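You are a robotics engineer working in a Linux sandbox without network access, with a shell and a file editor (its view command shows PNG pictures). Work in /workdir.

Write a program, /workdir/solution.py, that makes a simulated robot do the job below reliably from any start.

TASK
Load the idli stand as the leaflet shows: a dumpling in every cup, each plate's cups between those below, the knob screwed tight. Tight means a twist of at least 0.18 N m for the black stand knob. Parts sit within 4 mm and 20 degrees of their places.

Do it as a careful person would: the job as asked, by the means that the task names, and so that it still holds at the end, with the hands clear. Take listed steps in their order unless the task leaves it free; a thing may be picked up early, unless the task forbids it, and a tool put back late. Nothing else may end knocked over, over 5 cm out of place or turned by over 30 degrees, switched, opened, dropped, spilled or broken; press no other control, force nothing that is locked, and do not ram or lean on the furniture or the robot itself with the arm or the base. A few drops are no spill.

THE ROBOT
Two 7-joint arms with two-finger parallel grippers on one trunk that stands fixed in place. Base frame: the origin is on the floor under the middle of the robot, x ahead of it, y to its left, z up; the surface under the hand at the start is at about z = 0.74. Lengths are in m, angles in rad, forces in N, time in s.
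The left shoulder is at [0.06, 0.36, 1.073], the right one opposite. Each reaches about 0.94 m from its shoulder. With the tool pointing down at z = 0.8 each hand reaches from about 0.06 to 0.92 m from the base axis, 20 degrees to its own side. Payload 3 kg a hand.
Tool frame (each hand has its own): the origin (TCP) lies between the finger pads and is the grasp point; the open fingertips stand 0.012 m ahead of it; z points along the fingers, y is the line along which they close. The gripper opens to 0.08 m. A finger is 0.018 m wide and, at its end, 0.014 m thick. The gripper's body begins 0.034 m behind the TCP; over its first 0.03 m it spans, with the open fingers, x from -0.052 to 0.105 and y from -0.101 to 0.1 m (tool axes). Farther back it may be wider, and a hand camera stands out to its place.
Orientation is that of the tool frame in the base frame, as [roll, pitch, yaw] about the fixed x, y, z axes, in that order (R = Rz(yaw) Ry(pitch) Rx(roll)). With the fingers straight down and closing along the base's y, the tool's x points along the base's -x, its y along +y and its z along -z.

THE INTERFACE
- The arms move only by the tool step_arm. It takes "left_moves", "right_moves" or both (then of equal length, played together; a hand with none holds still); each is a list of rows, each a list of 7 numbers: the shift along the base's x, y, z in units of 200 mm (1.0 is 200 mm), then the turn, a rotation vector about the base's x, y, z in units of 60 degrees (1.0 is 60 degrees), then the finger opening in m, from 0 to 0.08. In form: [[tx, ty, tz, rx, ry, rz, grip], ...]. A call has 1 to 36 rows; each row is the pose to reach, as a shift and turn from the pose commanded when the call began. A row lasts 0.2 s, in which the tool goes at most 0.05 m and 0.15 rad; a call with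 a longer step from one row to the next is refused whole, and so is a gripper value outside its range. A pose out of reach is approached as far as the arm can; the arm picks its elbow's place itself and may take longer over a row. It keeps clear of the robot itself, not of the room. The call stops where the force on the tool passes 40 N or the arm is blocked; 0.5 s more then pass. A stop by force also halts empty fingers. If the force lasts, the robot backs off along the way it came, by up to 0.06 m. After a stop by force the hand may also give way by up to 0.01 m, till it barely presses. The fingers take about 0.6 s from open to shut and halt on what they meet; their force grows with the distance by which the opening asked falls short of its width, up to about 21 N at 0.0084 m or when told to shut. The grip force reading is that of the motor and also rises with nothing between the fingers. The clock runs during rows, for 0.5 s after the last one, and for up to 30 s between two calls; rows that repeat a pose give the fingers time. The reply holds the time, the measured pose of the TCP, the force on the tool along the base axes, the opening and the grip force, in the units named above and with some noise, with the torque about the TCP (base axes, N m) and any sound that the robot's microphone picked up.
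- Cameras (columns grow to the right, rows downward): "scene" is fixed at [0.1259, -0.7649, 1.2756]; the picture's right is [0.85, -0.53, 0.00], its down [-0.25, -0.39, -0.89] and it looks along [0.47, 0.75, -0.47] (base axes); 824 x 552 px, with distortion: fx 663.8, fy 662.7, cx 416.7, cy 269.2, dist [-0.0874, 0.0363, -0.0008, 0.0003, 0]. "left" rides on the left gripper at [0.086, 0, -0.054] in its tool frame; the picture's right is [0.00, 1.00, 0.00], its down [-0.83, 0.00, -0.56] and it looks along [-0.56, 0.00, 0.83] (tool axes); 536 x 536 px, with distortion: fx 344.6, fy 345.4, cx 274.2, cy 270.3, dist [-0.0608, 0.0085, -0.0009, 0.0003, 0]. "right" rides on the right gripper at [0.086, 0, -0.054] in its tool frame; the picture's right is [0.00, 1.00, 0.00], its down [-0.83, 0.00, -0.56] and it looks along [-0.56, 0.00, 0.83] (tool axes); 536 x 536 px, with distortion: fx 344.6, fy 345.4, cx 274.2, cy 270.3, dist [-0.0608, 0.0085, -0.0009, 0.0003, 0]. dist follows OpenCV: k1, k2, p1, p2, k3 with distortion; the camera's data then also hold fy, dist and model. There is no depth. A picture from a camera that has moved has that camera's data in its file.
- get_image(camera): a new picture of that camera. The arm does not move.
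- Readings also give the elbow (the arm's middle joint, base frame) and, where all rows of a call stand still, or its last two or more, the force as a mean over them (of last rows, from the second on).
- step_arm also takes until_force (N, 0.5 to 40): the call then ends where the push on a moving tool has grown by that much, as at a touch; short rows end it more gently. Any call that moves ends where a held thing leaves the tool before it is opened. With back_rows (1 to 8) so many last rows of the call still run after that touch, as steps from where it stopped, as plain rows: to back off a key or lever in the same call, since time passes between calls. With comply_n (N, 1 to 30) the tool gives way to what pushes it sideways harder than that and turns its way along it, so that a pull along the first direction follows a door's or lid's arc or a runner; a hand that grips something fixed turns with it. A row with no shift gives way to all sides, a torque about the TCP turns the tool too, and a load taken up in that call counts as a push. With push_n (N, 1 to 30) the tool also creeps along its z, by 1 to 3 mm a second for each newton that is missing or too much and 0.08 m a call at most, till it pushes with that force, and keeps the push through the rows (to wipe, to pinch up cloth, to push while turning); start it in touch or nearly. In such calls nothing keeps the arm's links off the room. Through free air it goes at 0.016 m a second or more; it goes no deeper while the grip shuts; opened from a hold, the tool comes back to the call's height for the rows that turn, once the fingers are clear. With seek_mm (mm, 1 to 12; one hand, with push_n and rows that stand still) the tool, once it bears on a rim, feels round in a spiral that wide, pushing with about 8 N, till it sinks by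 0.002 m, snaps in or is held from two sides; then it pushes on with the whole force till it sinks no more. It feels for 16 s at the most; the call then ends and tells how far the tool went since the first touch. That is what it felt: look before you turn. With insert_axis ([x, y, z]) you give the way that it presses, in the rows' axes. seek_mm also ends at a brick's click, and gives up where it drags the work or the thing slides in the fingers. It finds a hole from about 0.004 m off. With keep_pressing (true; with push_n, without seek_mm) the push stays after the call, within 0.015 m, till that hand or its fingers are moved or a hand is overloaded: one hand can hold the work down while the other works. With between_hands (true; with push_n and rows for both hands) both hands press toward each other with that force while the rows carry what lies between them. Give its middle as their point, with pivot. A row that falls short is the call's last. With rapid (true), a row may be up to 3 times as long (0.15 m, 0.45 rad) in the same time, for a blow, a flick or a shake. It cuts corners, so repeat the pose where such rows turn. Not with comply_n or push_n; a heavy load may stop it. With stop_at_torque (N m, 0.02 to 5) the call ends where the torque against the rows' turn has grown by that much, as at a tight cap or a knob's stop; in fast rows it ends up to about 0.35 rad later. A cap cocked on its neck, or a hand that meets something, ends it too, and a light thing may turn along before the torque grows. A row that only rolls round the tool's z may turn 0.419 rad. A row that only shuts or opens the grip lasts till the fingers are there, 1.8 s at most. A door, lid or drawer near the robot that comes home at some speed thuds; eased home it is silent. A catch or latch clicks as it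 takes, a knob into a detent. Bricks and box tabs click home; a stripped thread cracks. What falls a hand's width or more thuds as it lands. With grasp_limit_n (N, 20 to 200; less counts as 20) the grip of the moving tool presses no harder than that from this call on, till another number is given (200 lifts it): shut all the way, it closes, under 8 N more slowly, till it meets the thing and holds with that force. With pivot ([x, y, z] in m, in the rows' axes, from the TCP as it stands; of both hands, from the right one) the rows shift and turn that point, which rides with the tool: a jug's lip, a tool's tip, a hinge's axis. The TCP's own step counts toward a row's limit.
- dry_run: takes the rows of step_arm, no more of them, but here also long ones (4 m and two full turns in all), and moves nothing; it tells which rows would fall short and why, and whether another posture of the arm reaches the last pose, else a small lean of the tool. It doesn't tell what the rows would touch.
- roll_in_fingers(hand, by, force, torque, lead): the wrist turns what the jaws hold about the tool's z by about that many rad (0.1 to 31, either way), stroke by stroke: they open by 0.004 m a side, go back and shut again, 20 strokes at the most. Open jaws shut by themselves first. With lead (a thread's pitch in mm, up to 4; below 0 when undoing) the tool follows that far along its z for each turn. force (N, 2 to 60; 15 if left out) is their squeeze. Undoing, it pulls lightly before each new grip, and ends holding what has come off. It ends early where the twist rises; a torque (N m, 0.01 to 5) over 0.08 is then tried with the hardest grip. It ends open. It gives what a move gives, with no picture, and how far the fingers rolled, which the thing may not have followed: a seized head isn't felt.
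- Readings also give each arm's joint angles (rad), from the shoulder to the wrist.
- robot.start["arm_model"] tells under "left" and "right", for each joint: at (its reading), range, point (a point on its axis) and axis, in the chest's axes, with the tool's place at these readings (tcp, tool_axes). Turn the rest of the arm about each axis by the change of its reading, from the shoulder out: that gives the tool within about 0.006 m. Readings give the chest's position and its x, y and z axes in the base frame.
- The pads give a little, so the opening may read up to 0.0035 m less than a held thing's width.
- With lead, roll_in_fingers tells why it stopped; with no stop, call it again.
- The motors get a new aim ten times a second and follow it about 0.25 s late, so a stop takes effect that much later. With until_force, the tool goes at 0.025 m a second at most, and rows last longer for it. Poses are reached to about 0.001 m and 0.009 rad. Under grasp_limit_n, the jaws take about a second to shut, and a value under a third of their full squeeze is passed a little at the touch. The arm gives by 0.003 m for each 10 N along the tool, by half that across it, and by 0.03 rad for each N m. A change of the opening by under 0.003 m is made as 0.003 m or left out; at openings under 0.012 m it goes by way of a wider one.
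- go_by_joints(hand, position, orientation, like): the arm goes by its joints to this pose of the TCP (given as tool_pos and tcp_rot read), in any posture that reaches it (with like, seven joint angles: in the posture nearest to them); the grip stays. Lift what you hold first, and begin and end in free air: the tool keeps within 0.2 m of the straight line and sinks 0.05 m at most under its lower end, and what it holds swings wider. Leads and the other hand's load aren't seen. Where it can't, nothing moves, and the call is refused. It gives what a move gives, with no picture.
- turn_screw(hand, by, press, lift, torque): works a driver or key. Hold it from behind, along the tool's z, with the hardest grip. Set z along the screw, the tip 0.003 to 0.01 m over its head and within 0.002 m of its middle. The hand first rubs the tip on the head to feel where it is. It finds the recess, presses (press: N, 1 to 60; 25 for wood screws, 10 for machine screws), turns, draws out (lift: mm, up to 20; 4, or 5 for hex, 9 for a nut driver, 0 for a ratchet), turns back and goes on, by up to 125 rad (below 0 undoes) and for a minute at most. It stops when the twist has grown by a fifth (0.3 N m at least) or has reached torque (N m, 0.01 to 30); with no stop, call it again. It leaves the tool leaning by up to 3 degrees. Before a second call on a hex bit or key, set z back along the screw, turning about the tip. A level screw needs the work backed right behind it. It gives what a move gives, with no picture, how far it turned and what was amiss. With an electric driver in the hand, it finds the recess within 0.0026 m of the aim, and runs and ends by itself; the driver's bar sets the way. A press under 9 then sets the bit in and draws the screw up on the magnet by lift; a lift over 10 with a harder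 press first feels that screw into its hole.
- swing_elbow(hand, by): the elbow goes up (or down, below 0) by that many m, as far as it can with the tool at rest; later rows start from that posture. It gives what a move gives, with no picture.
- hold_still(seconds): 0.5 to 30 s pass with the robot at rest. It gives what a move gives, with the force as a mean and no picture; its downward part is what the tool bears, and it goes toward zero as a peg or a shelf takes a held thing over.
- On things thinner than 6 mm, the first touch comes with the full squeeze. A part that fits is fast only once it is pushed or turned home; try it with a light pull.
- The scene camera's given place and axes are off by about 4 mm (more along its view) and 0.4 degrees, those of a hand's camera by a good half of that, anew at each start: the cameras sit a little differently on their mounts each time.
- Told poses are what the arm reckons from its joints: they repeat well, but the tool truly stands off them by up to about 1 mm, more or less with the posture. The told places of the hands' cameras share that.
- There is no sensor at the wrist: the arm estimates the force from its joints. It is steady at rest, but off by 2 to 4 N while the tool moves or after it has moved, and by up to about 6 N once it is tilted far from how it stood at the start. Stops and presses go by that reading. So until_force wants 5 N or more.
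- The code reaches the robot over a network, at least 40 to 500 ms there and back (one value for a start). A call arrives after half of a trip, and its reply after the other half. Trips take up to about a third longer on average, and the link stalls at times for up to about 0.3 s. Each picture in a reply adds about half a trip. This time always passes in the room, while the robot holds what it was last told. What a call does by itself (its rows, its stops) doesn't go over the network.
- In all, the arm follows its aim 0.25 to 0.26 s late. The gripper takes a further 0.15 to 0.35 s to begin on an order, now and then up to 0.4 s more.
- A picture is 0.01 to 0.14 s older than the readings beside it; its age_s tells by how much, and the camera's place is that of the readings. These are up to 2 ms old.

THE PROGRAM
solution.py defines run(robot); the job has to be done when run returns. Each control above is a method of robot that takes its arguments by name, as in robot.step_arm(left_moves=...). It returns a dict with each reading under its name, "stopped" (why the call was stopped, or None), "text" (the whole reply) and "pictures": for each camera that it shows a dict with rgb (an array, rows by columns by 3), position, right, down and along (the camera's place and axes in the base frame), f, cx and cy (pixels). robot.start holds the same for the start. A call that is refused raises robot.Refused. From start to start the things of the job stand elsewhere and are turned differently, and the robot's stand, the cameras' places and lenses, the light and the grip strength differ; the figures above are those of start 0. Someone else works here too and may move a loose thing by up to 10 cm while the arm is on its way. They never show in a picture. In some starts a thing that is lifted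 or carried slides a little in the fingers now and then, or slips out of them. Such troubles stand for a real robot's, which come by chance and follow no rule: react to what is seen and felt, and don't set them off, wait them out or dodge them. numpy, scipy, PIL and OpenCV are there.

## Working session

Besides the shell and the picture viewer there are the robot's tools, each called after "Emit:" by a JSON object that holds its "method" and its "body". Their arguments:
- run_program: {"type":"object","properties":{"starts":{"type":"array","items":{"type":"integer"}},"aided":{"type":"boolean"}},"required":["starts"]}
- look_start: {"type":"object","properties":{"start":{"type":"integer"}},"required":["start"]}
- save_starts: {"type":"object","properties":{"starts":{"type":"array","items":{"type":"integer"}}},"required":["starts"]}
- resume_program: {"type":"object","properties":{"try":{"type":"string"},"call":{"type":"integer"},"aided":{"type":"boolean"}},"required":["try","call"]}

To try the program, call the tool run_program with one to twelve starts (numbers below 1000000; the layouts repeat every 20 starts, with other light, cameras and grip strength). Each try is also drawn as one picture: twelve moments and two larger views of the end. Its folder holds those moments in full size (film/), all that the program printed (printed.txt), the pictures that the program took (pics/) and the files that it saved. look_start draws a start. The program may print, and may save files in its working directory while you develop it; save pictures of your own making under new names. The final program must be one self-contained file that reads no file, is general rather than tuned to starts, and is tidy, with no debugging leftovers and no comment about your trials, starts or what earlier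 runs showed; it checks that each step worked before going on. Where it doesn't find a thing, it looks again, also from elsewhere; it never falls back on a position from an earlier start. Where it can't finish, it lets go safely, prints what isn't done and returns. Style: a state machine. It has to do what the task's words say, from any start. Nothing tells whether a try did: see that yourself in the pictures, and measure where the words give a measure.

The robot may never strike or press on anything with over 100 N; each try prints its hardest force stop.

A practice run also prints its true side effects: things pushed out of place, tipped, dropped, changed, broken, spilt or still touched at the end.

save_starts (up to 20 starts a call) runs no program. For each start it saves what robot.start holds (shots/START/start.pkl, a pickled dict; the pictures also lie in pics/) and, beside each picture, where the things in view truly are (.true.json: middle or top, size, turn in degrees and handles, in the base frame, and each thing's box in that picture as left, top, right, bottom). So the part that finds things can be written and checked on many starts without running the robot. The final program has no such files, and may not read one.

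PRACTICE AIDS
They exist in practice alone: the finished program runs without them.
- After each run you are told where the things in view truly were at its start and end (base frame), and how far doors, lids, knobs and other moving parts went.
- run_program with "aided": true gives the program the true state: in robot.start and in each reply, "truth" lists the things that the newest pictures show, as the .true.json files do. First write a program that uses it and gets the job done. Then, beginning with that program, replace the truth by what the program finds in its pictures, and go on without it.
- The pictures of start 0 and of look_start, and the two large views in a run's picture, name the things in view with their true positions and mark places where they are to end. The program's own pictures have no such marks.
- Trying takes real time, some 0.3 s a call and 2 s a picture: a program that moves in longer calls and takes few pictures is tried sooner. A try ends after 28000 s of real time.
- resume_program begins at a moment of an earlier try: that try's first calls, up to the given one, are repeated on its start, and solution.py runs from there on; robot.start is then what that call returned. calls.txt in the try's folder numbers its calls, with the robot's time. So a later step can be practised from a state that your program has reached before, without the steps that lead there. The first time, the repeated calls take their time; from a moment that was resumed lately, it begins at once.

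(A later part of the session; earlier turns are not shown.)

View /workdir/tmp/tile0.png

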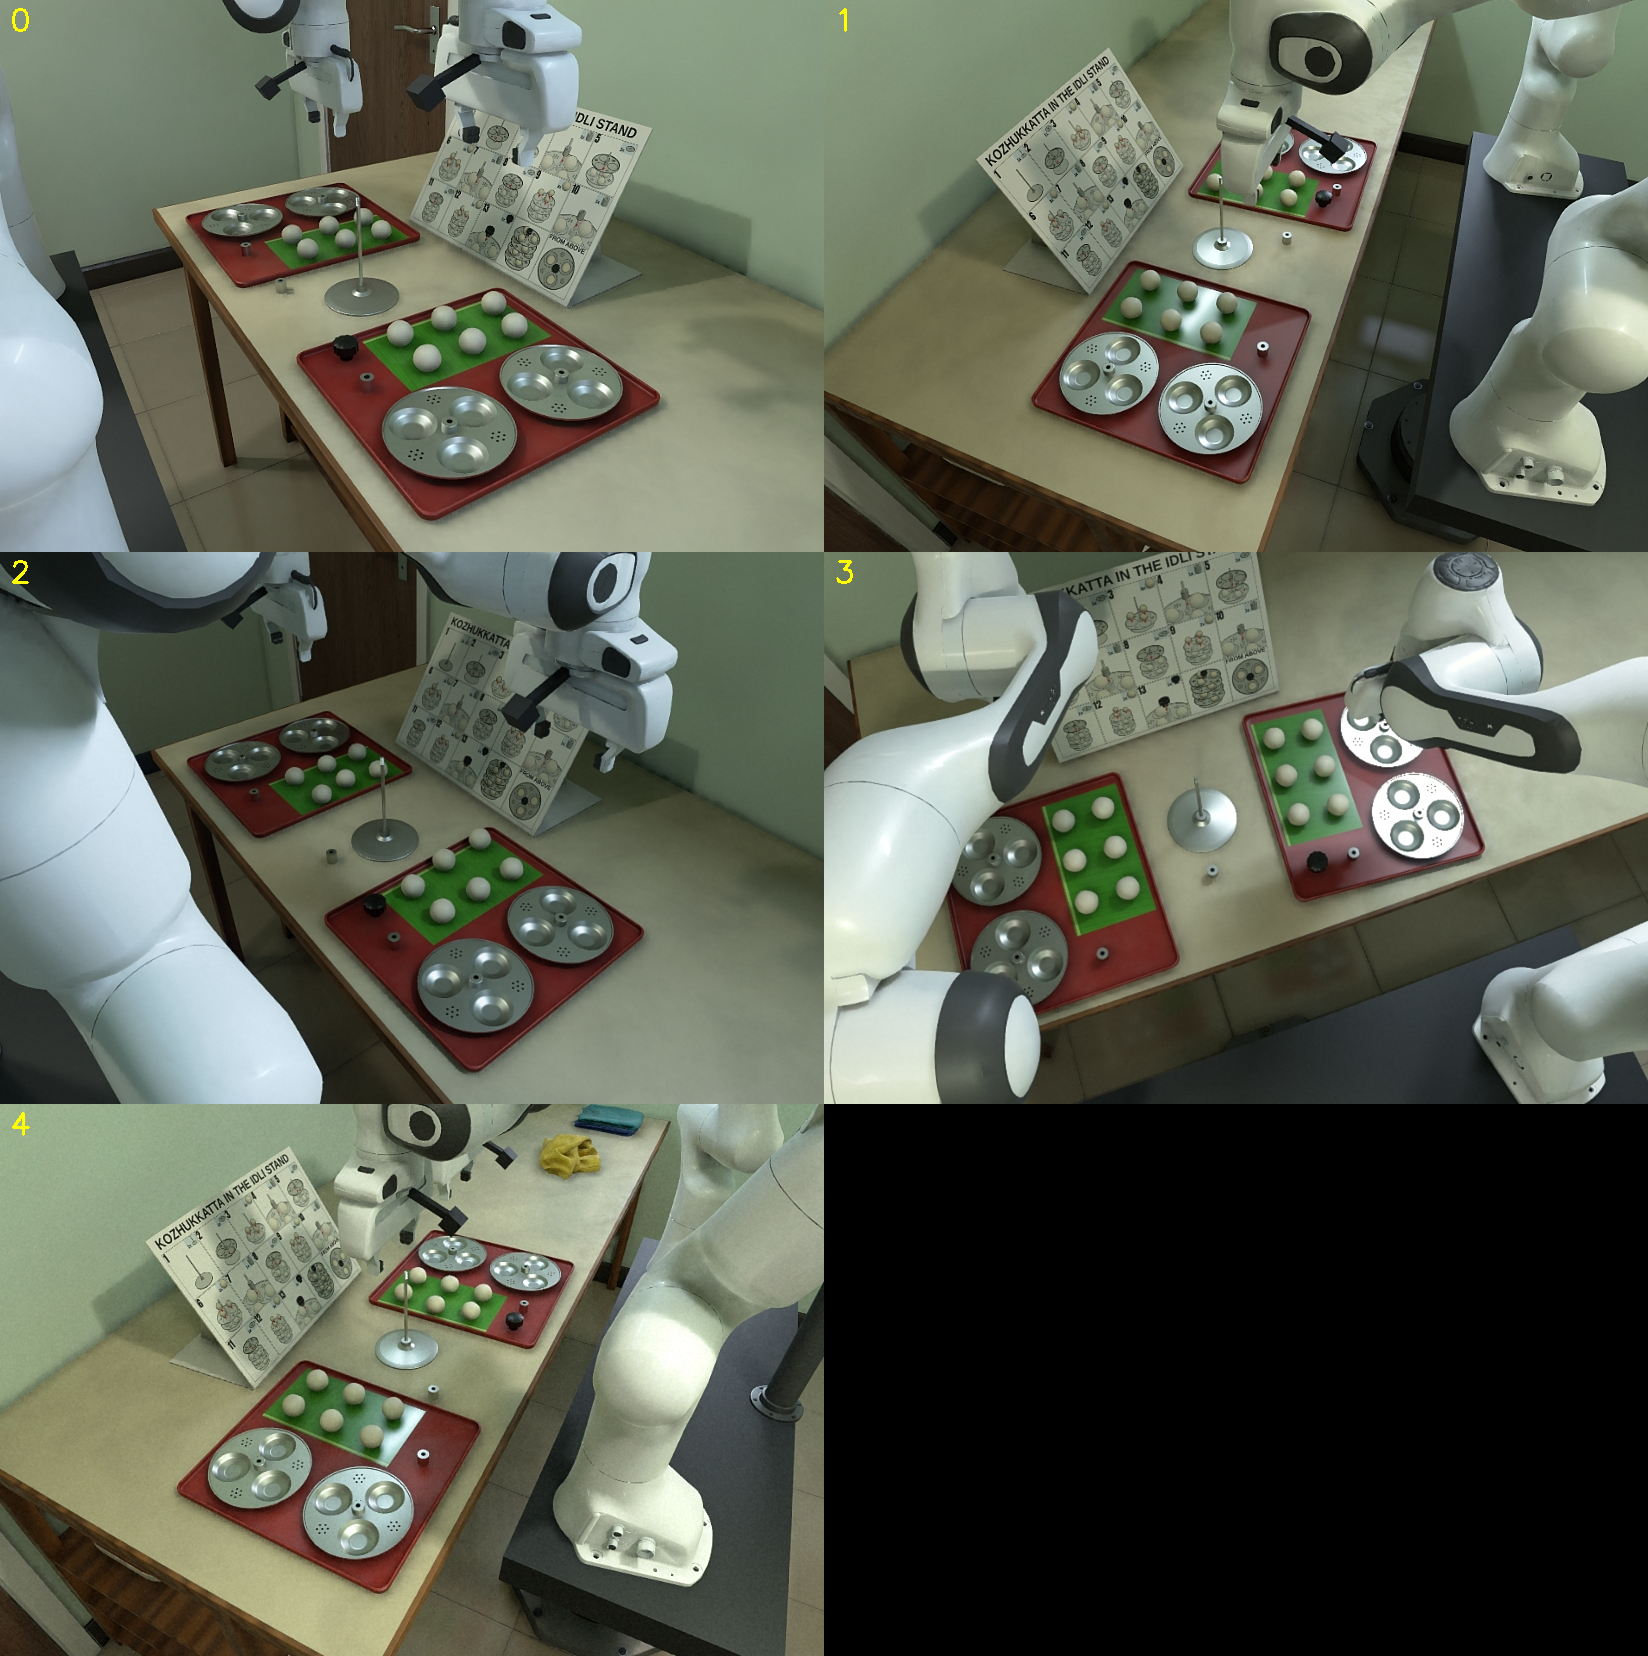

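```bash
cd /workdir; cat > tmp/base.py <<'E'
import numpy as np, cv2, pickle
from scipy.spatial.transform import Rotation as Rot
DOWN=np.diag([-1.,1.,-1.])
def Rz(a): return Rot.from_rotvec([0,0,a]).as_matrix()
def Ry(a): return Rot.from_rotvec([0,a,0]).as_matrix()
def Rx(a): return Rot.from_rotvec([a,0,0]).as_matrix()
class B:
    def __init__(s,robot):
        s.r=robot; s.last=robot.start; s.grip={'left':robot.start['left_finger_gap'],'right':robot.start['right_finger_gap']}; s.n=0
        s.grip={k:min(v,0.08) for k,v in s.grip.items()}
    def pose(s,h):
        return np.array(s.last[h+'_tool_pos']),Rot.from_euler('xyz',s.last[h+'_tcp_rot']).as_matrix()
    def show(s,h,tag=''):
        l=s.last
        print(tag,'t',l['t'],h,l[h+'_tool_pos'],l[h+'_tcp_rot'],'F',l[h+'_contact_force'],'M',l[h+'_moment'],'gap',l[h+'_finger_gap'],'gf',l[h+'_gripper_force'],'stop',l['stopped'])
    def move(s,h,p=None,R=None,g=None,v=0.04,w=0.13,hold=0,**kw):
        p0,R0=s.pose(h)
        p=p0 if p is None else np.array(p,float); R=R0 if R is None else R
        if g is not None: s.grip[h]=g
        d=p-p0; rv=Rot.from_matrix(R@R0.T).as_rotvec()
        n=max(1,int(np.ceil(max(np.linalg.norm(d)/v,np.linalg.norm(rv)/w))))
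        if n+hold>36:
            s.move(h,p0+d/2,Rot.from_rotvec(rv/2).as_matrix()@R0,None,v,w,**kw)
            if s.last['stopped']: return s.last
            return s.move(h,p,R,None,v,w,hold,**kw)
        rows=[list(d*k/n/0.2)+list(rv*k/n/(np.pi/3))+[s.grip[h]] for k in range(1,n+1)]
        rows+= [rows[-1]]*hold
        s.last=s.r.step_arm(**{h+'_moves':[[float(x) for x in r] for r in rows]},**kw)
        s.show(h,'move')
        return s.last
    def pic(s,c,name=None):
        r=s.r.get_image(camera=c)
        p=r['pictures'][c]
        if name:
            pickle.dump(dict(pic=p,last={k:v for k,v in s.last.items() if k!='pictures'},truth=r.get('truth')),open(name+'.pkl','wb'))
            cv2.imwrite(name+'.png',p['rgb'][...,::-1])
        return p
CAMT=np.array([0.086,0,-0.054]); ALONG=np.array([-0.562,0,0.827])
def campose(target,dist,R):
    "tcp position so that camera looks at target from dist"
    return np.array(target)-R@(ALONG*dist)-R@CAMT
E
cat tmp/base.py > solution.py; cat >> solution.py <<'E'
def run(robot):
    b=B(robot)
    b.move('right',[0.45,-0.35,1.06])
    R=Ry(-0.45)@DOWN
    for i,(y,z,x) in enumerate([(0.14,0.92,0.87),(0.0,0.92,0.87),(0.14,0.82,0.80),(0.0,0.82,0.80)]):
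        p=campose([x,y,z],0.24,R)
        b.move('left',p+[0,0,0.02],R); b.pic('left',f'leaf{i}')
    print(b.last['text'])
    print(b.last.keys())
    b.move('left',[0.6,0.1,1.05],DOWN)
    # plate views
    R=Ry(0.6)@DOWN
    b.move('left',campose([0.47,0.426,0.756],0.2,R),R); b.pic('left','plate_top')
    b.move('left',[0.47,0.426,0.81],DOWN); b.pic('left','plate_grasp')
    b.move('left',[0.432,0.297,0.81],DOWN); b.pic('left','spacer_grasp')
    b.move('left',[0.432,0.297,0.96],DOWN)
    b.move('left',[0.54,0.061,0.94],DOWN); b.pic('left','rod_top')
    b.move('left',[0.45,0.35,1.0],DOWN)
    b.move('right',[0.432,-0.089,0.95],DOWN)
    b.move('right',[0.432,-0.089,0.81],DOWN); b.pic('right','knob_grasp'); b.pic('scene','scene')
    b.move('right',[0.432,-0.089,0.95],DOWN)
E
```

```text
(no output)
```

Emit:
{"method": "run_program", "body": {"starts": [0], "aided": true}}

```text
start 0: the program ran to its end; ended at 32 s after 25 calls; force stops 0; side effects: none; picture: runs/003_start0/film.png
truly, at the start (base frame, m): idli stand middle [0.54, 0.061, 0.826], turned -84.0 degrees; idli plate middle [0.47, 0.426, 0.756], turned -90.0 degrees; rice dumpling middle [0.522, 0.299, 0.761], turned -90.0 degrees; rice dumpling middle [0.597, 0.299, 0.761], turned -40.0 degrees; rice dumpling middle [0.672, 0.299, 0.761], turned 10.0 degrees; steel spacer middle [0.432, 0.297, 0.754], turned -90.0 degrees; idli plate middle [0.47, -0.286, 0.756], turned -75.0 degrees; rice dumpling middle [0.522, -0.159, 0.761], turned -70.0 degrees; rice dumpling middle [0.597, -0.159, 0.761], turned -20.0 degrees; rice dumpling middle [0.672, -0.159, 0.761], turned 30.0 degrees; steel spacer middle [0.432, -0.157, 0.754], turned -90.0 degrees; idli plate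 middle [0.644, 0.426, 0.756], turned -60.0 degrees; rice dumpling middle [0.522, 0.229, 0.761], turned -50.0 degrees; rice dumpling middle [0.597, 0.229, 0.761], turned 0.0 degrees; rice dumpling middle [0.672, 0.229, 0.761], turned 50.0 degrees; steel spacer middle [0.437, 0.146, 0.75], turned 112.0 degrees
truly, at the end (base frame, m): idli stand middle [0.54, 0.061, 0.826], turned -84.0 degrees; idli plate middle [0.47, 0.426, 0.756], turned -90.0 degrees; rice dumpling middle [0.522, 0.299, 0.761], turned -90.0 degrees; rice dumpling middle [0.597, 0.299, 0.761], turned -40.0 degrees; rice dumpling middle [0.672, 0.299, 0.761], turned 10.0 degrees; steel spacer middle [0.432, 0.297, 0.754], turned -90.0 degrees; idli plate middle [0.47, -0.286, 0.756], turned -75.0 degrees; rice dumpling middle [0.522, -0.159, 0.761], turned -70.0 degrees; rice dumpling middle [0.597, -0.159, 0.761], turned -20.0 degrees; rice dumpling middle [0.672, -0.159, 0.761], turned 30.0 degrees; steel spacer middle [0.432, -0.157, 0.754], turned -90.0 degrees; idli plate middle [0.644, 0.426, 0.756], turned -60.0 degrees; rice dumpling middle [0.522, 0.229, 0.761], turned -50.0 degrees; rice dumpling middle [0.597, 0.229, 0.761], turned 0.0 degrees; rice dumpling middle [0.672, 0.229, 0.761], turned 50.0 degrees; steel spacer middle [0.437, 0.146, 0.75], turned 112.0 degrees
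.0, 0.9479]
left_tcp_rot: [3.131, 0.447, 3.14]
left_contact_force: [1.0, 1.4, -2.9]
left_moment: [-0.09, -0.08, -0.1]
left_finger_gap: 0.08
left_gripper_force: 0.1
left_joint angles: [0.569, 0.536, -0.04, 1.756, -0.447, 0.508, 0.895]
left_elbow: [0.257, 0.2379, 1.303]
right_tool_pos: [0.4496, -0.3503, 1.0602]
right_tcp_rot: [-3.14, 0.0, 3.142]
right_contact_force: [-0.8, -0.7, 1.6]
right_moment: [0.3, -0.11, -0.15]
right_finger_gap: 0.08
right_gripper_force: 0.0
right_joint angles: [0.099, -0.475, -0.07, 2.58, -0.038, 1.037, 0.056]
right_elbow: [-0.0101, -0.3731, 1.392]
left joints allow a turn about the tool's z of: [4.887, -1.92]
chest position: [0.0, 0.0004, 1.0729]
chest axes: [[1.0, 0.0, 0.0], [0.0, 1.0, -0.0002], [0.0, 0.0002, 1.0]]
dict_keys(['stopped', 'text', 't', 'left_tool_pos', 'left_tcp_rot', 'left_contact_force', 'left_moment', 'left_finger_gap', 'left_gripper_force', 'left_joint angles', 'left_elbow', 'right_tool_pos', 'right_tcp_rot', 'right_contact_force', 'right_moment', 'right_finger_gap', 'right_gripper_force', 'right_joint angles', 'right_elbow', "left joints allow a turn about the tool's z of", 'chest position', 'chest axes', 'truth', 'pictures'])
move t 10.0 left [0.5989, 0.0999, 1.0506] [-3.138, 0.002, 3.141] F [0.9, 0.7, -1.3] M [-0.02, 0.0, -0.04] gap 0.08 gf 0.0 stop None
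move t 13.4 left [0.512, 0.4246, 0.8632] [-3.139, -0.602, 3.14] F [1.5, -0.5, -0.7] M [-0.06, 0.21, -0.14] gap 0.08 gf 0.1 stop None
move t 15.9 left [0.47, 0.4275, 0.8096] [3.14, 0.0, -3.142] F [0.5, 0.9, -3.5] M [0.06, -0.07, -0.02] gap 0.08 gf 0.1 stop None
move t 18.2 left [0.4318, 0.2977, 0.8091] [3.14, 0.0, -3.142] F [-0.8, 0.7, -2.3] M [0.0, -0.13, 0.07] gap 0.08 gf 0.0 stop None
move t 20.5 left [0.4328, 0.2965, 0.9608] [3.14, 0.0, -3.142] F [0.8, 0.8, -1.4] M [-0.1, -0.04, -0.05] gap 0.08 gf 0.0 stop None
move t 23.3 left [0.5396, 0.0613, 0.9399] [-3.136, -0.002, -3.14] F [1.3, -0.7, -2.2] M [0.11, -0.03, -0.01] gap 0.08 gf 0.1 stop None
move t 26.4 left [0.45, 0.349, 0.9994] [3.14, 0.002, 3.141] F [1.7, -0.1, -1.7] M [0.01, 0.05, 0.11] gap 0.08 gf 0.0 stop None
move t 28.8 right [0.4314, -0.0888, 0.9495] [-3.14, 0.0, -3.14] F [-0.2, 0.0, 2.0] M [0.51, -0.1, -0.09] gap 0.08 gf 0.1 stop None
move t 30.2 right [0.4324, -0.0886, 0.811] [3.142, 0.0, -3.14] F [-0.5, -1.0, 0.8] M [0.34, 0.03, -0.26] gap 0.08 gf 0.1 stop None
move t 31.9 right [0.4314, -0.0899, 0.9491] [3.142, 0.002, 3.142] F [-1.1, -1.3, -0.8] M [0.24, -0.03, -0.06] gap 0.08 gf 0.1 stop None
```

```bash
cd /workdir; ls runs/003_start0 runs/003_start0/pics; head -8 runs/003_start0/printed.txt; cat runs/003_start0/calls.txt | head; cat > tmp/mont.py <<'E'
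import sys,cv2,numpy as np
out=sys.argv[1]; cols=int(sys.argv[2]); sc=float(sys.argv[3]); fs=sys.argv[4:]
ims=[]
for f in fs:
    rot=f.endswith('@'); f=f.rstrip('@')
    im=cv2.imread(f)
    if rot: im=cv2.rotate(im,cv2.ROTATE_180)
    im=cv2.resize(im,None,fx=sc,fy=sc,interpolation=cv2.INTER_CUBIC if sc>1 else cv2.INTER_AREA)
    cv2.putText(im,f.split('/')[-1][:-4],(5,15),0,0.5,(0,255,255),1); ims.append(im)
H=max(i.shape[0] for i in ims); W=max(i.shape[1] for i in ims)
rows=(len(ims)+cols-1)//cols
T=np.zeros((rows*H,cols*W,3),np.uint8)
for k,i in enumerate(ims): T[k//cols*H:k//cols*H+i.shape[0],k%cols*W:k%cols*W+i.shape[1]]=i
cv2.imwrite(out,T)
E
cd runs/003_start0; python3 ../../tmp/mont.py ../../tmp/m.png 2 1.7 leaf0.png@ leaf1.png@ leaf2.png@ leaf3.png@; python3 ../../tmp/mont.py ../../tmp/m2.png 3 1.1 plate_top.png plate_grasp.png spacer_grasp.png rod_top.png knob_grasp.png
```

```text
runs/003_start0:
calls.txt
film
film.png
knob_grasp.pkl
knob_grasp.png
leaf0.pkl
leaf0.png
leaf1.pkl
leaf1.png
leaf2.pkl
leaf2.png
leaf3.pkl
leaf3.png
pics
plate_grasp.pkl
plate_grasp.png
plate_top.pkl
plate_top.png
printed.txt
rod_top.pkl
rod_top.png
scene.pkl
scene.png
solution.py
spacer_grasp.pkl
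spacer_grasp.png

runs/003_start0/pics:
000_left.json
000_left.png
000_right.json
000_right.png
000_scene.json
000_scene.png
003_left.json
003_left.png
005_left.json
005_left.png
008_left.json
008_left.png
010_left.json
010_left.png
014_left.json
014_left.png
016_left.json
016_left.png
018_left.json
018_left.png
022_left.json
022_left.png
027_right.json
027_right.png
028_scene.json
028_scene.png
move t 1.6 right [0.4496, -0.3496, 1.06] [3.14, 0.004, -3.14] F [-0.2, -1.3, -0.1] M [0.39, -0.07, -0.04] gap 0.08 gf 0.1 stop None
move t 3.4 left [0.7629, 0.139, 1.0494] [3.138, 0.443, 3.138] F [0.2, 0.1, -1.3] M [0.01, -0.1, -0.04] gap 0.08 gf 0.0 stop None
move t 5.0 left [0.7637, 0.0007, 1.0488] [-3.136, 0.454, -3.136] F [1.9, 0.4, -1.7] M [-0.11, 0.14, -0.06] gap 0.08 gf 0.2 stop None
move t 6.7 left [0.6925, 0.1403, 0.9492] [-3.136, 0.457, -3.14] F [2.5, -0.5, -0.4] M [0.12, 0.08, -0.05] gap 0.08 gf 0.1 stop None
move t 8.3 left [0.6938, -0.0, 0.9479] [3.131, 0.447, 3.14] F [1.0, 1.4, -2.9] M [-0.09, -0.08, -0.1] gap 0.08 gf 0.1 stop None
t: 8.3
left_tool_pos: [0.6938, -0.0, 0.9479]
left_tcp_rot: [3.131, 0.447, 3.14]
1 1.6 s step_arm
2 3.4 s step_arm
3 3.5 s get_image
4 5.0 s step_arm
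5 5.0 s get_image
6 6.7 s step_arm
7 6.8 s get_image
8 8.3 s step_arm
9 8.4 s get_image
10 10.0 s step_arm
```

View /workdir/tmp/m.png

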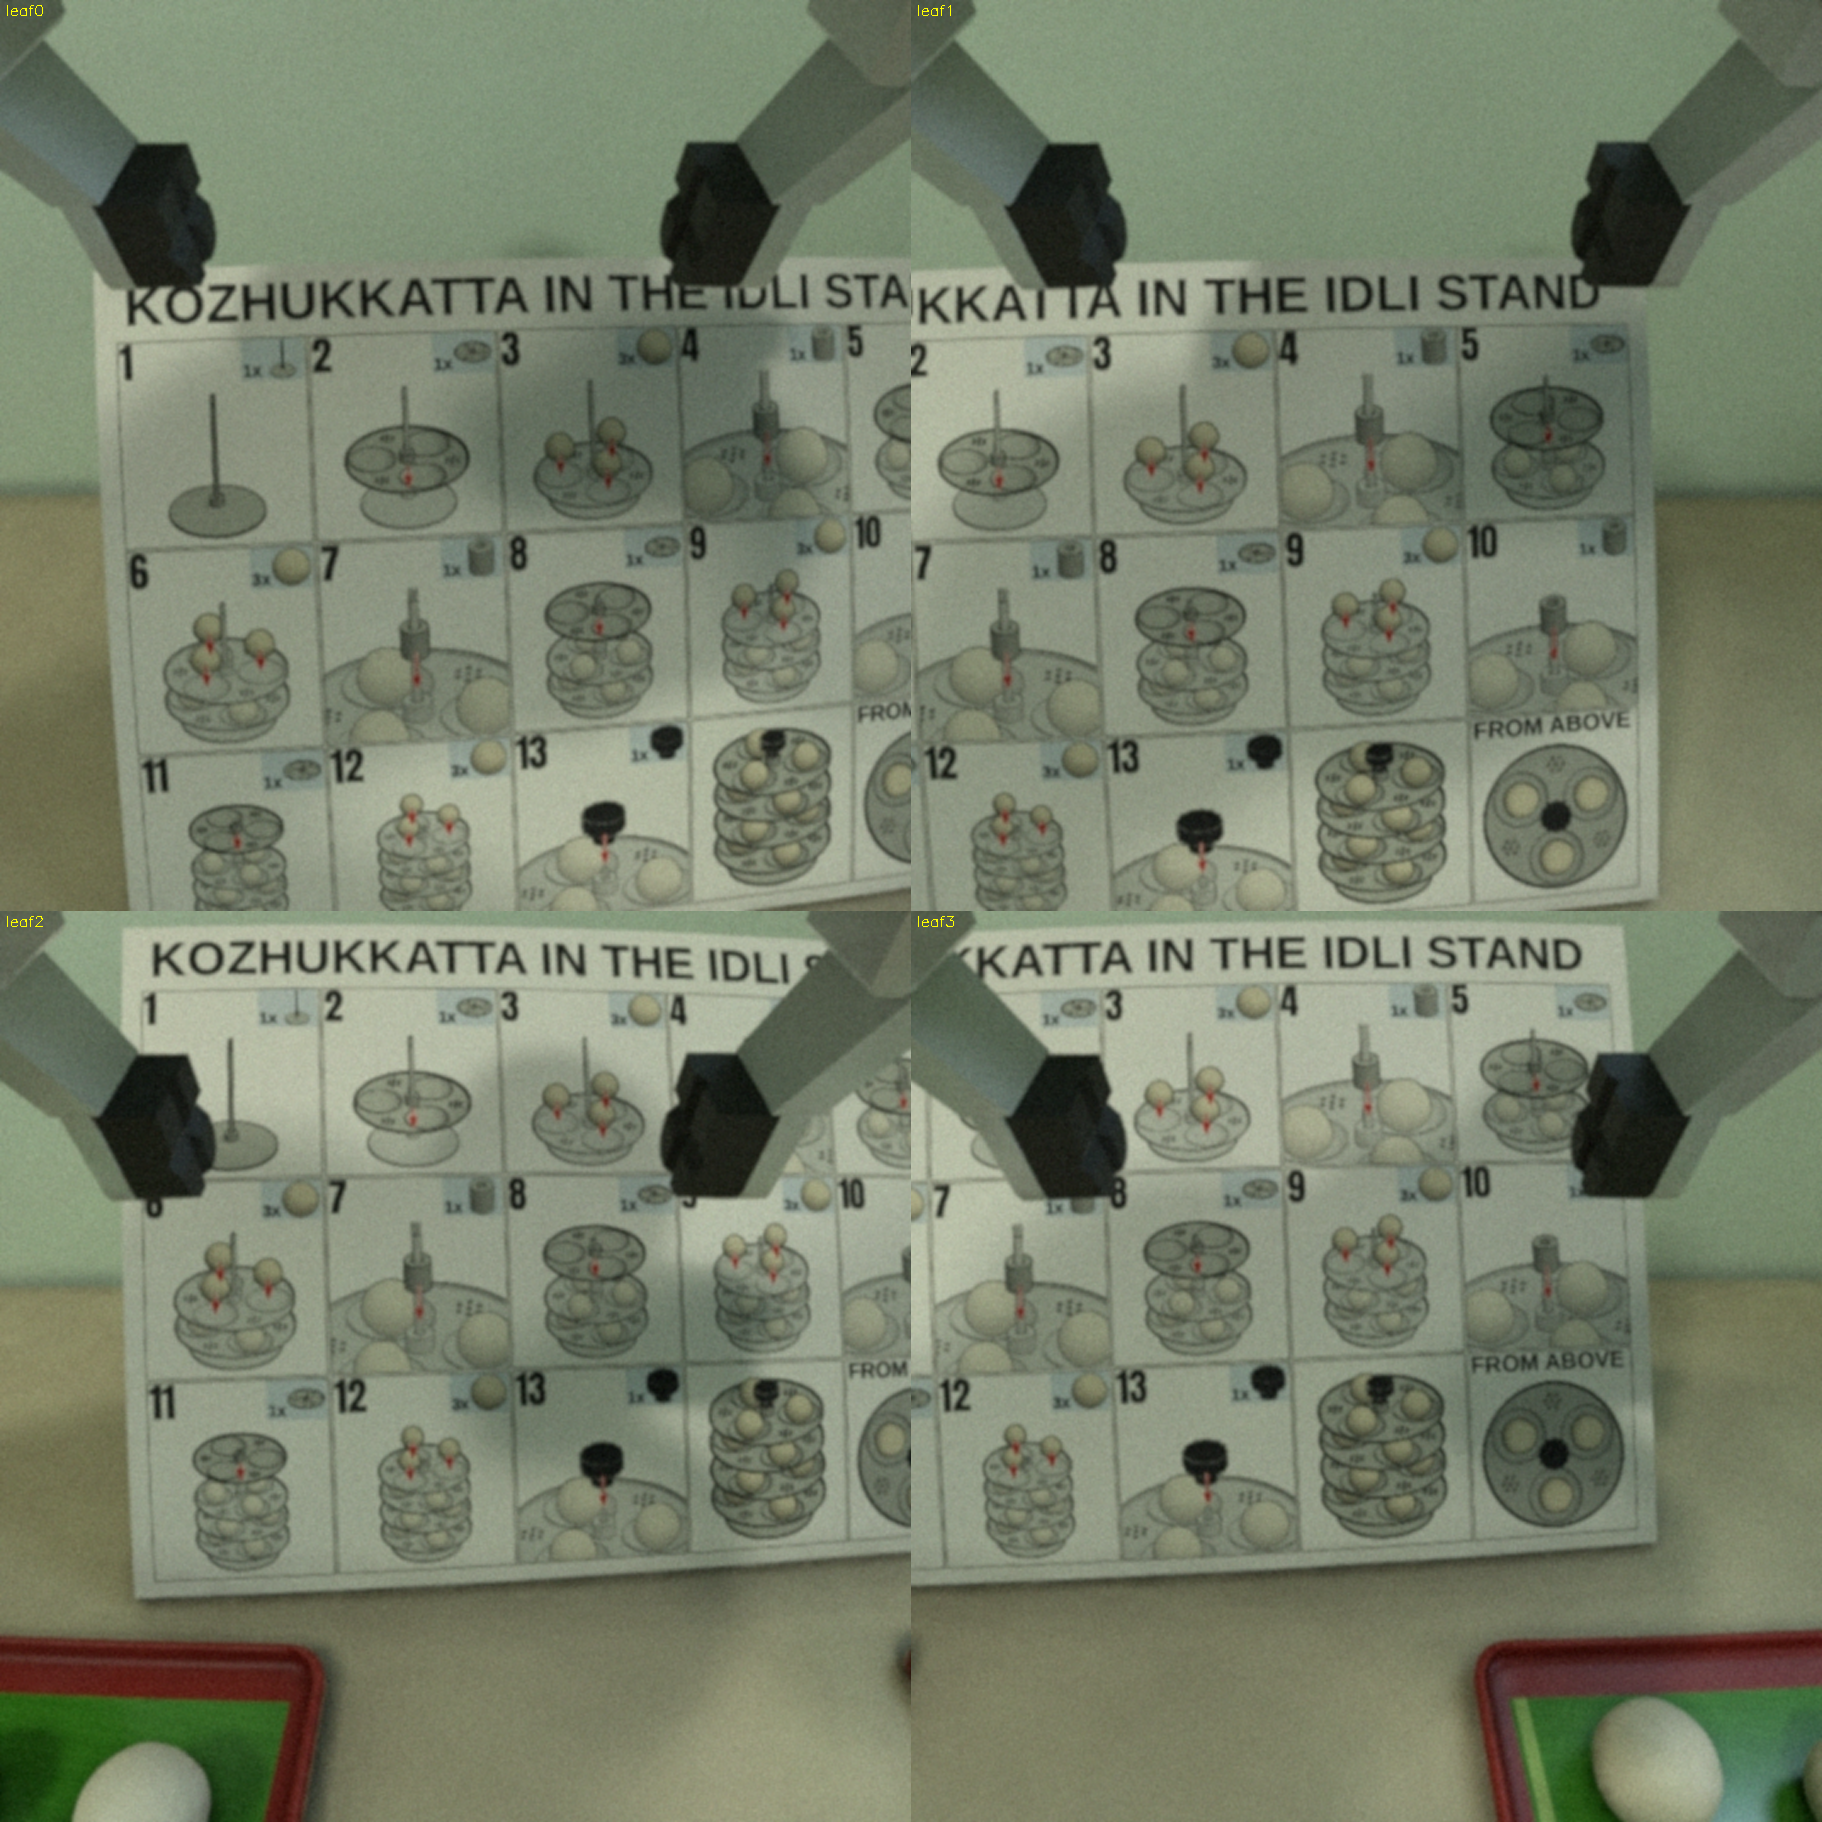

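View /workdir/tmp/m2.png

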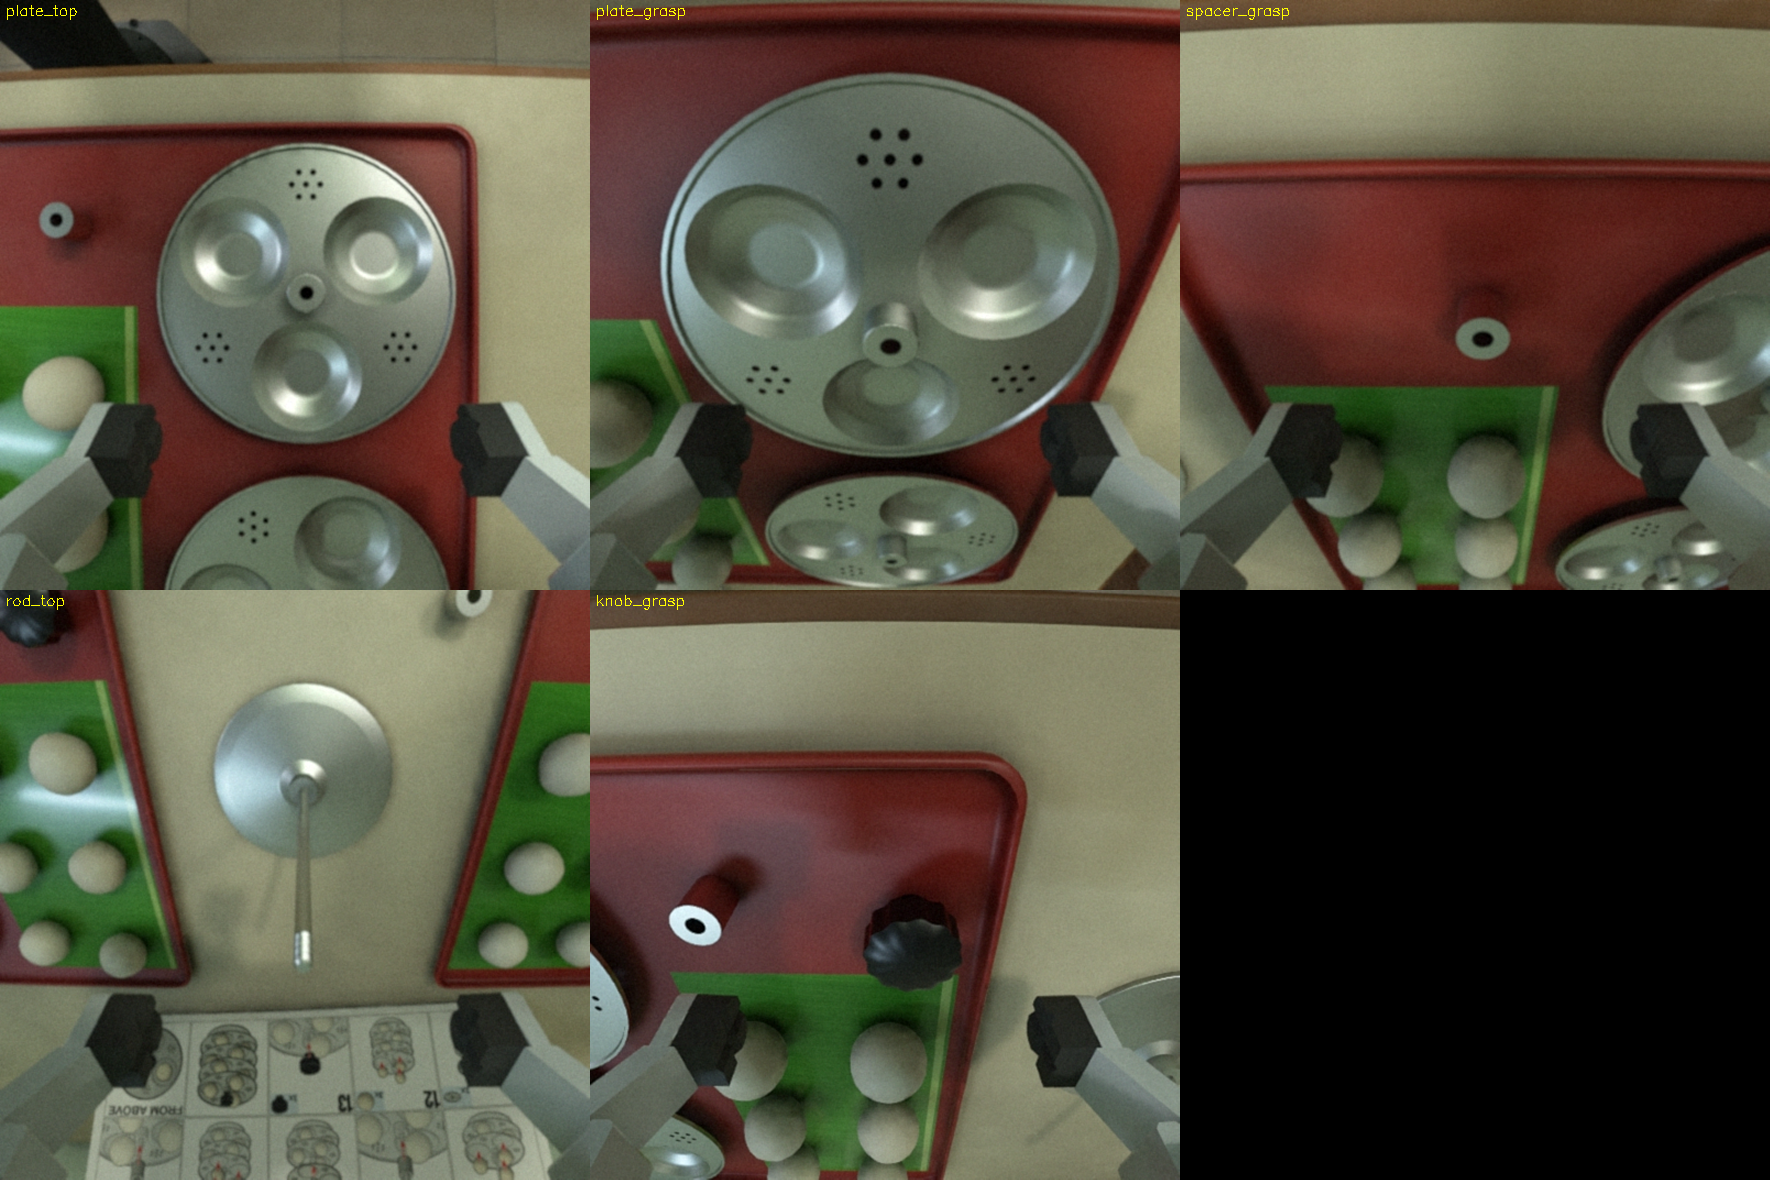

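```bash
cd /workdir; cat tmp/base.py > solution.py; cat >> solution.py <<'E'
def run(robot):
    b=B(robot)
    # left picks plate by hub
    b.move('left',[0.47,0.426,0.85],DOWN,0.04)
    b.move('left',[0.47,0.426,0.772],DOWN,0.04,v=0.02)
    b.move('left',None,None,0.0,hold=3)
    b.pic('left','held0')
    b.move('left',[0.47,0.426,0.95],DOWN)
    b.pic('left','held1')
    b.move('left',[0.45,0.16,1.05],DOWN)
    # right looks sideways (+y)
    R=Rz(np.pi/2)@Ry(-0.97)@DOWN
    b.move('right',campose([0.45,0.16,1.05],0.30,R),R); b.pic('right','side_plate')
    b.move('right',campose([0.45,0.16,1.11],0.30,R),R); b.pic('right','side_hand')
    b.move('right',campose([0.45,0.16,0.98],0.25,R),R); b.pic('right','side_under')
    b.move('right',campose([0.45,0.16,1.045],0.22,R),R); b.pic('right','side_plate2')
    b.move('right',[0.45,-0.2,1.0],R)
    b.move('left',[0.47,0.426,0.85],DOWN)
    b.move('left',[0.47,0.426,0.773],DOWN,v=0.02)
    b.move('left',None,None,0.04,hold=3)
    b.move('left',[0.47,0.426,0.95],DOWN)
    R=Rz(np.pi/2)@Ry(-0.5)@DOWN
    b.move('right',campose([0.54,0.061,0.80],0.2,R),R); b.pic('right','side_stand')
    b.move('right',campose([0.54,0.061,0.90],0.15,R),R); b.pic('right','side_stand2')
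    b.move('right',[0.45,-0.2,1.0],DOWN)
E
```

```text
(no output)
```

Emit:
{"method": "run_program", "body": {"starts": [0], "aided": true}}

```text
start 0: the program ran to its end; ended at 33 s after 25 calls; force stops 0; side effects: none; picture: runs/004_start0/film.png
truly, at the start (base frame, m): idli stand middle [0.54, 0.061, 0.826], turned -84.0 degrees; idli plate middle [0.47, 0.426, 0.756], turned -90.0 degrees; rice dumpling middle [0.522, 0.299, 0.761], turned -90.0 degrees; rice dumpling middle [0.597, 0.299, 0.761], turned -40.0 degrees; rice dumpling middle [0.672, 0.299, 0.761], turned 10.0 degrees; steel spacer middle [0.432, 0.297, 0.754], turned -90.0 degrees; idli plate middle [0.47, -0.286, 0.756], turned -75.0 degrees; rice dumpling middle [0.522, -0.159, 0.761], turned -70.0 degrees; rice dumpling middle [0.597, -0.159, 0.761], turned -20.0 degrees; rice dumpling middle [0.672, -0.159, 0.761], turned 30.0 degrees; steel spacer middle [0.432, -0.157, 0.754], turned -90.0 degrees; idli plate middle [0.644, 0.426, 0.756], turned -60.0 degrees; rice dumpling middle [0.522, 0.229, 0.761], turned -50.0 degrees; rice dumpling middle [0.597, 0.229, 0.761], turned 0.0 degrees; rice dumpling middle [0.672, 0.229, 0.761], turned 50.0 degrees; steel spacer middle [0.437, 0.146, 0.75], turned 112.0 degrees
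truly, at the end (base frame, m): idli stand middle [0.54, 0.061, 0.826], turned -84.0 degrees; idli plate middle [0.47, 0.425, 0.756], turned -90.0 degrees; rice dumpling middle [0.522, 0.299, 0.761], turned -90.0 degrees; rice dumpling middle [0.597, 0.299, 0.761], turned -40.0 degrees; rice dumpling middle [0.672, 0.299, 0.761], turned 10.0 degrees; steel spacer middle [0.432, 0.297, 0.754], turned -90.0 degrees; idli plate middle [0.47, -0.286, 0.756], turned -75.0 degrees; rice dumpling middle [0.522, -0.159, 0.761], turned -70.0 degrees; rice dumpling middle [0.597, -0.159, 0.761], turned -20.0 degrees; rice dumpling middle [0.672, -0.159, 0.761], turned 30.0 degrees; steel spacer middle [0.432, -0.157, 0.754], turned -90.0 degrees; idli plate middle [0.644, 0.426, 0.756], turned -60.0 degrees; rice dumpling middle [0.522, 0.229, 0.761], turned -50.0 degrees; rice dumpling middle [0.597, 0.229, 0.761], turned 0.0 degrees; rice dumpling middle [0.672, 0.229, 0.761], turned 50.0 degrees; steel spacer middle [0.437, 0.146, 0.75], turned 112.0 degrees
move t 2.0 left [0.4705, 0.4254, 0.8501] [-3.14, 0.002, 3.141] F [0.9, -0.4, -0.8] M [0.04, -0.03, 0.06] gap 0.04 gf 0.1 stop None
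move t 3.4 left [0.4695, 0.4266, 0.7717] [3.142, 0.0, 3.141] F [0.5, 0.0, -0.5] M [0.02, -0.05, 0.04] gap 0.04 gf 0.1 stop None
move t 5.2 left [0.4697, 0.4268, 0.7717] [3.142, 0.0, -3.14] F [0.7, 0.3, -0.6] M [-0.01, -0.03, 0.03] gap 0.0186 gf 20.7 stop None
move t 7.0 left [0.4697, 0.4256, 0.9496] [3.142, -0.002, -3.14] F [1.5, 1.1, -1.9] M [-0.12, 0.09, -0.1] gap 0.0186 gf 20.8 stop None
move t 9.3 left [0.4497, 0.1598, 1.0508] [3.138, 0.0, 3.137] F [1.4, 1.7, -1.6] M [-0.17, 0.07, -0.06] gap 0.0186 gf 20.8 stop None
move t 12.8 right [0.4504, -0.0468, 1.0914] [3.141, 0.971, -1.573] F [-0.7, 0.6, 1.0] M [0.11, -0.21, -0.15] gap 0.08 gf 0.0 stop None
move t 14.0 right [0.4495, -0.0466, 1.1514] [3.137, 0.969, -1.578] F [1.5, 0.1, -0.7] M [0.33, -0.12, 0.08] gap 0.08 gf 0.0 stop None
move t 15.6 right [0.4498, 0.0025, 1.022] [-3.136, 0.972, -1.561] F [0.8, 0.3, -0.1] M [0.37, 0.0, -0.08] gap 0.08 gf 0.1 stop None
move t 16.7 right [0.4496, 0.0337, 1.086] [3.138, 0.967, -1.575] F [0.7, 1.4, -1.0] M [0.36, -0.2, -0.18] gap 0.08 gf 0.0 stop None
move t 18.9 right [0.45, -0.2005, 0.9997] [3.141, 0.97, -1.572] F [-0.1, 0.4, -0.2] M [0.41, -0.07, -0.04] gap 0.08 gf 0.1 stop None
move t 21.3 left [0.47, 0.4264, 0.8499] [3.142, 0.0, -3.14] F [2.7, -0.7, -2.1] M [0.18, 0.16, 0.02] gap 0.0186 gf 20.5 stop None
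move t 22.9 left [0.4704, 0.4251, 0.7732] [3.142, -0.002, -3.14] F [1.3, -0.9, -2.6] M [0.06, 0.08, 0.06] gap 0.0186 gf 21.0 stop None
move t 24.5 left [0.4704, 0.4254, 0.7729] [3.142, -0.002, -3.14] F [0.9, -0.6, -1.8] M [0.02, 0.0, 0.05] gap 0.0397 gf 0.2 stop None
move t 26.1 left [0.4699, 0.4262, 0.9495] [3.142, 0.0, -3.14] F [0.5, -0.1, -1.2] M [0.01, 0.05, -0.09] gap 0.0397 gf 0.0 stop None
move t 27.9 right [0.5404, -0.0157, 0.8851] [3.14, 0.504, -1.566] F [0.5, -0.7, 0.3] M [0.2, -0.06, -0.1] gap 0.08 gf 0.0 stop None
move t 29.2 right [0.5399, 0.0286, 0.9625] [-3.141, 0.501, -1.571] F [0.0, -0.2, 0.8] M [0.09, -0.15, -0.21] gap 0.08 gf 0.0 stop None
move t 32.6 right [0.4495, -0.2008, 0.9999] [-3.138, 0.002, 3.138] F [0.5, -0.1, -0.2] M [0.43, 0.21, -0.11] gap 0.08 gf 0.1 stop None
```

```bash
cd /workdir/runs/004_start0; python3 ../../tmp/mont.py ../../tmp/m.png 3 1.15 held1.png side_plate.png@ side_hand.png@ side_under.png@ side_plate2.png@ side_stand.png@
```

```text
(no output)
```

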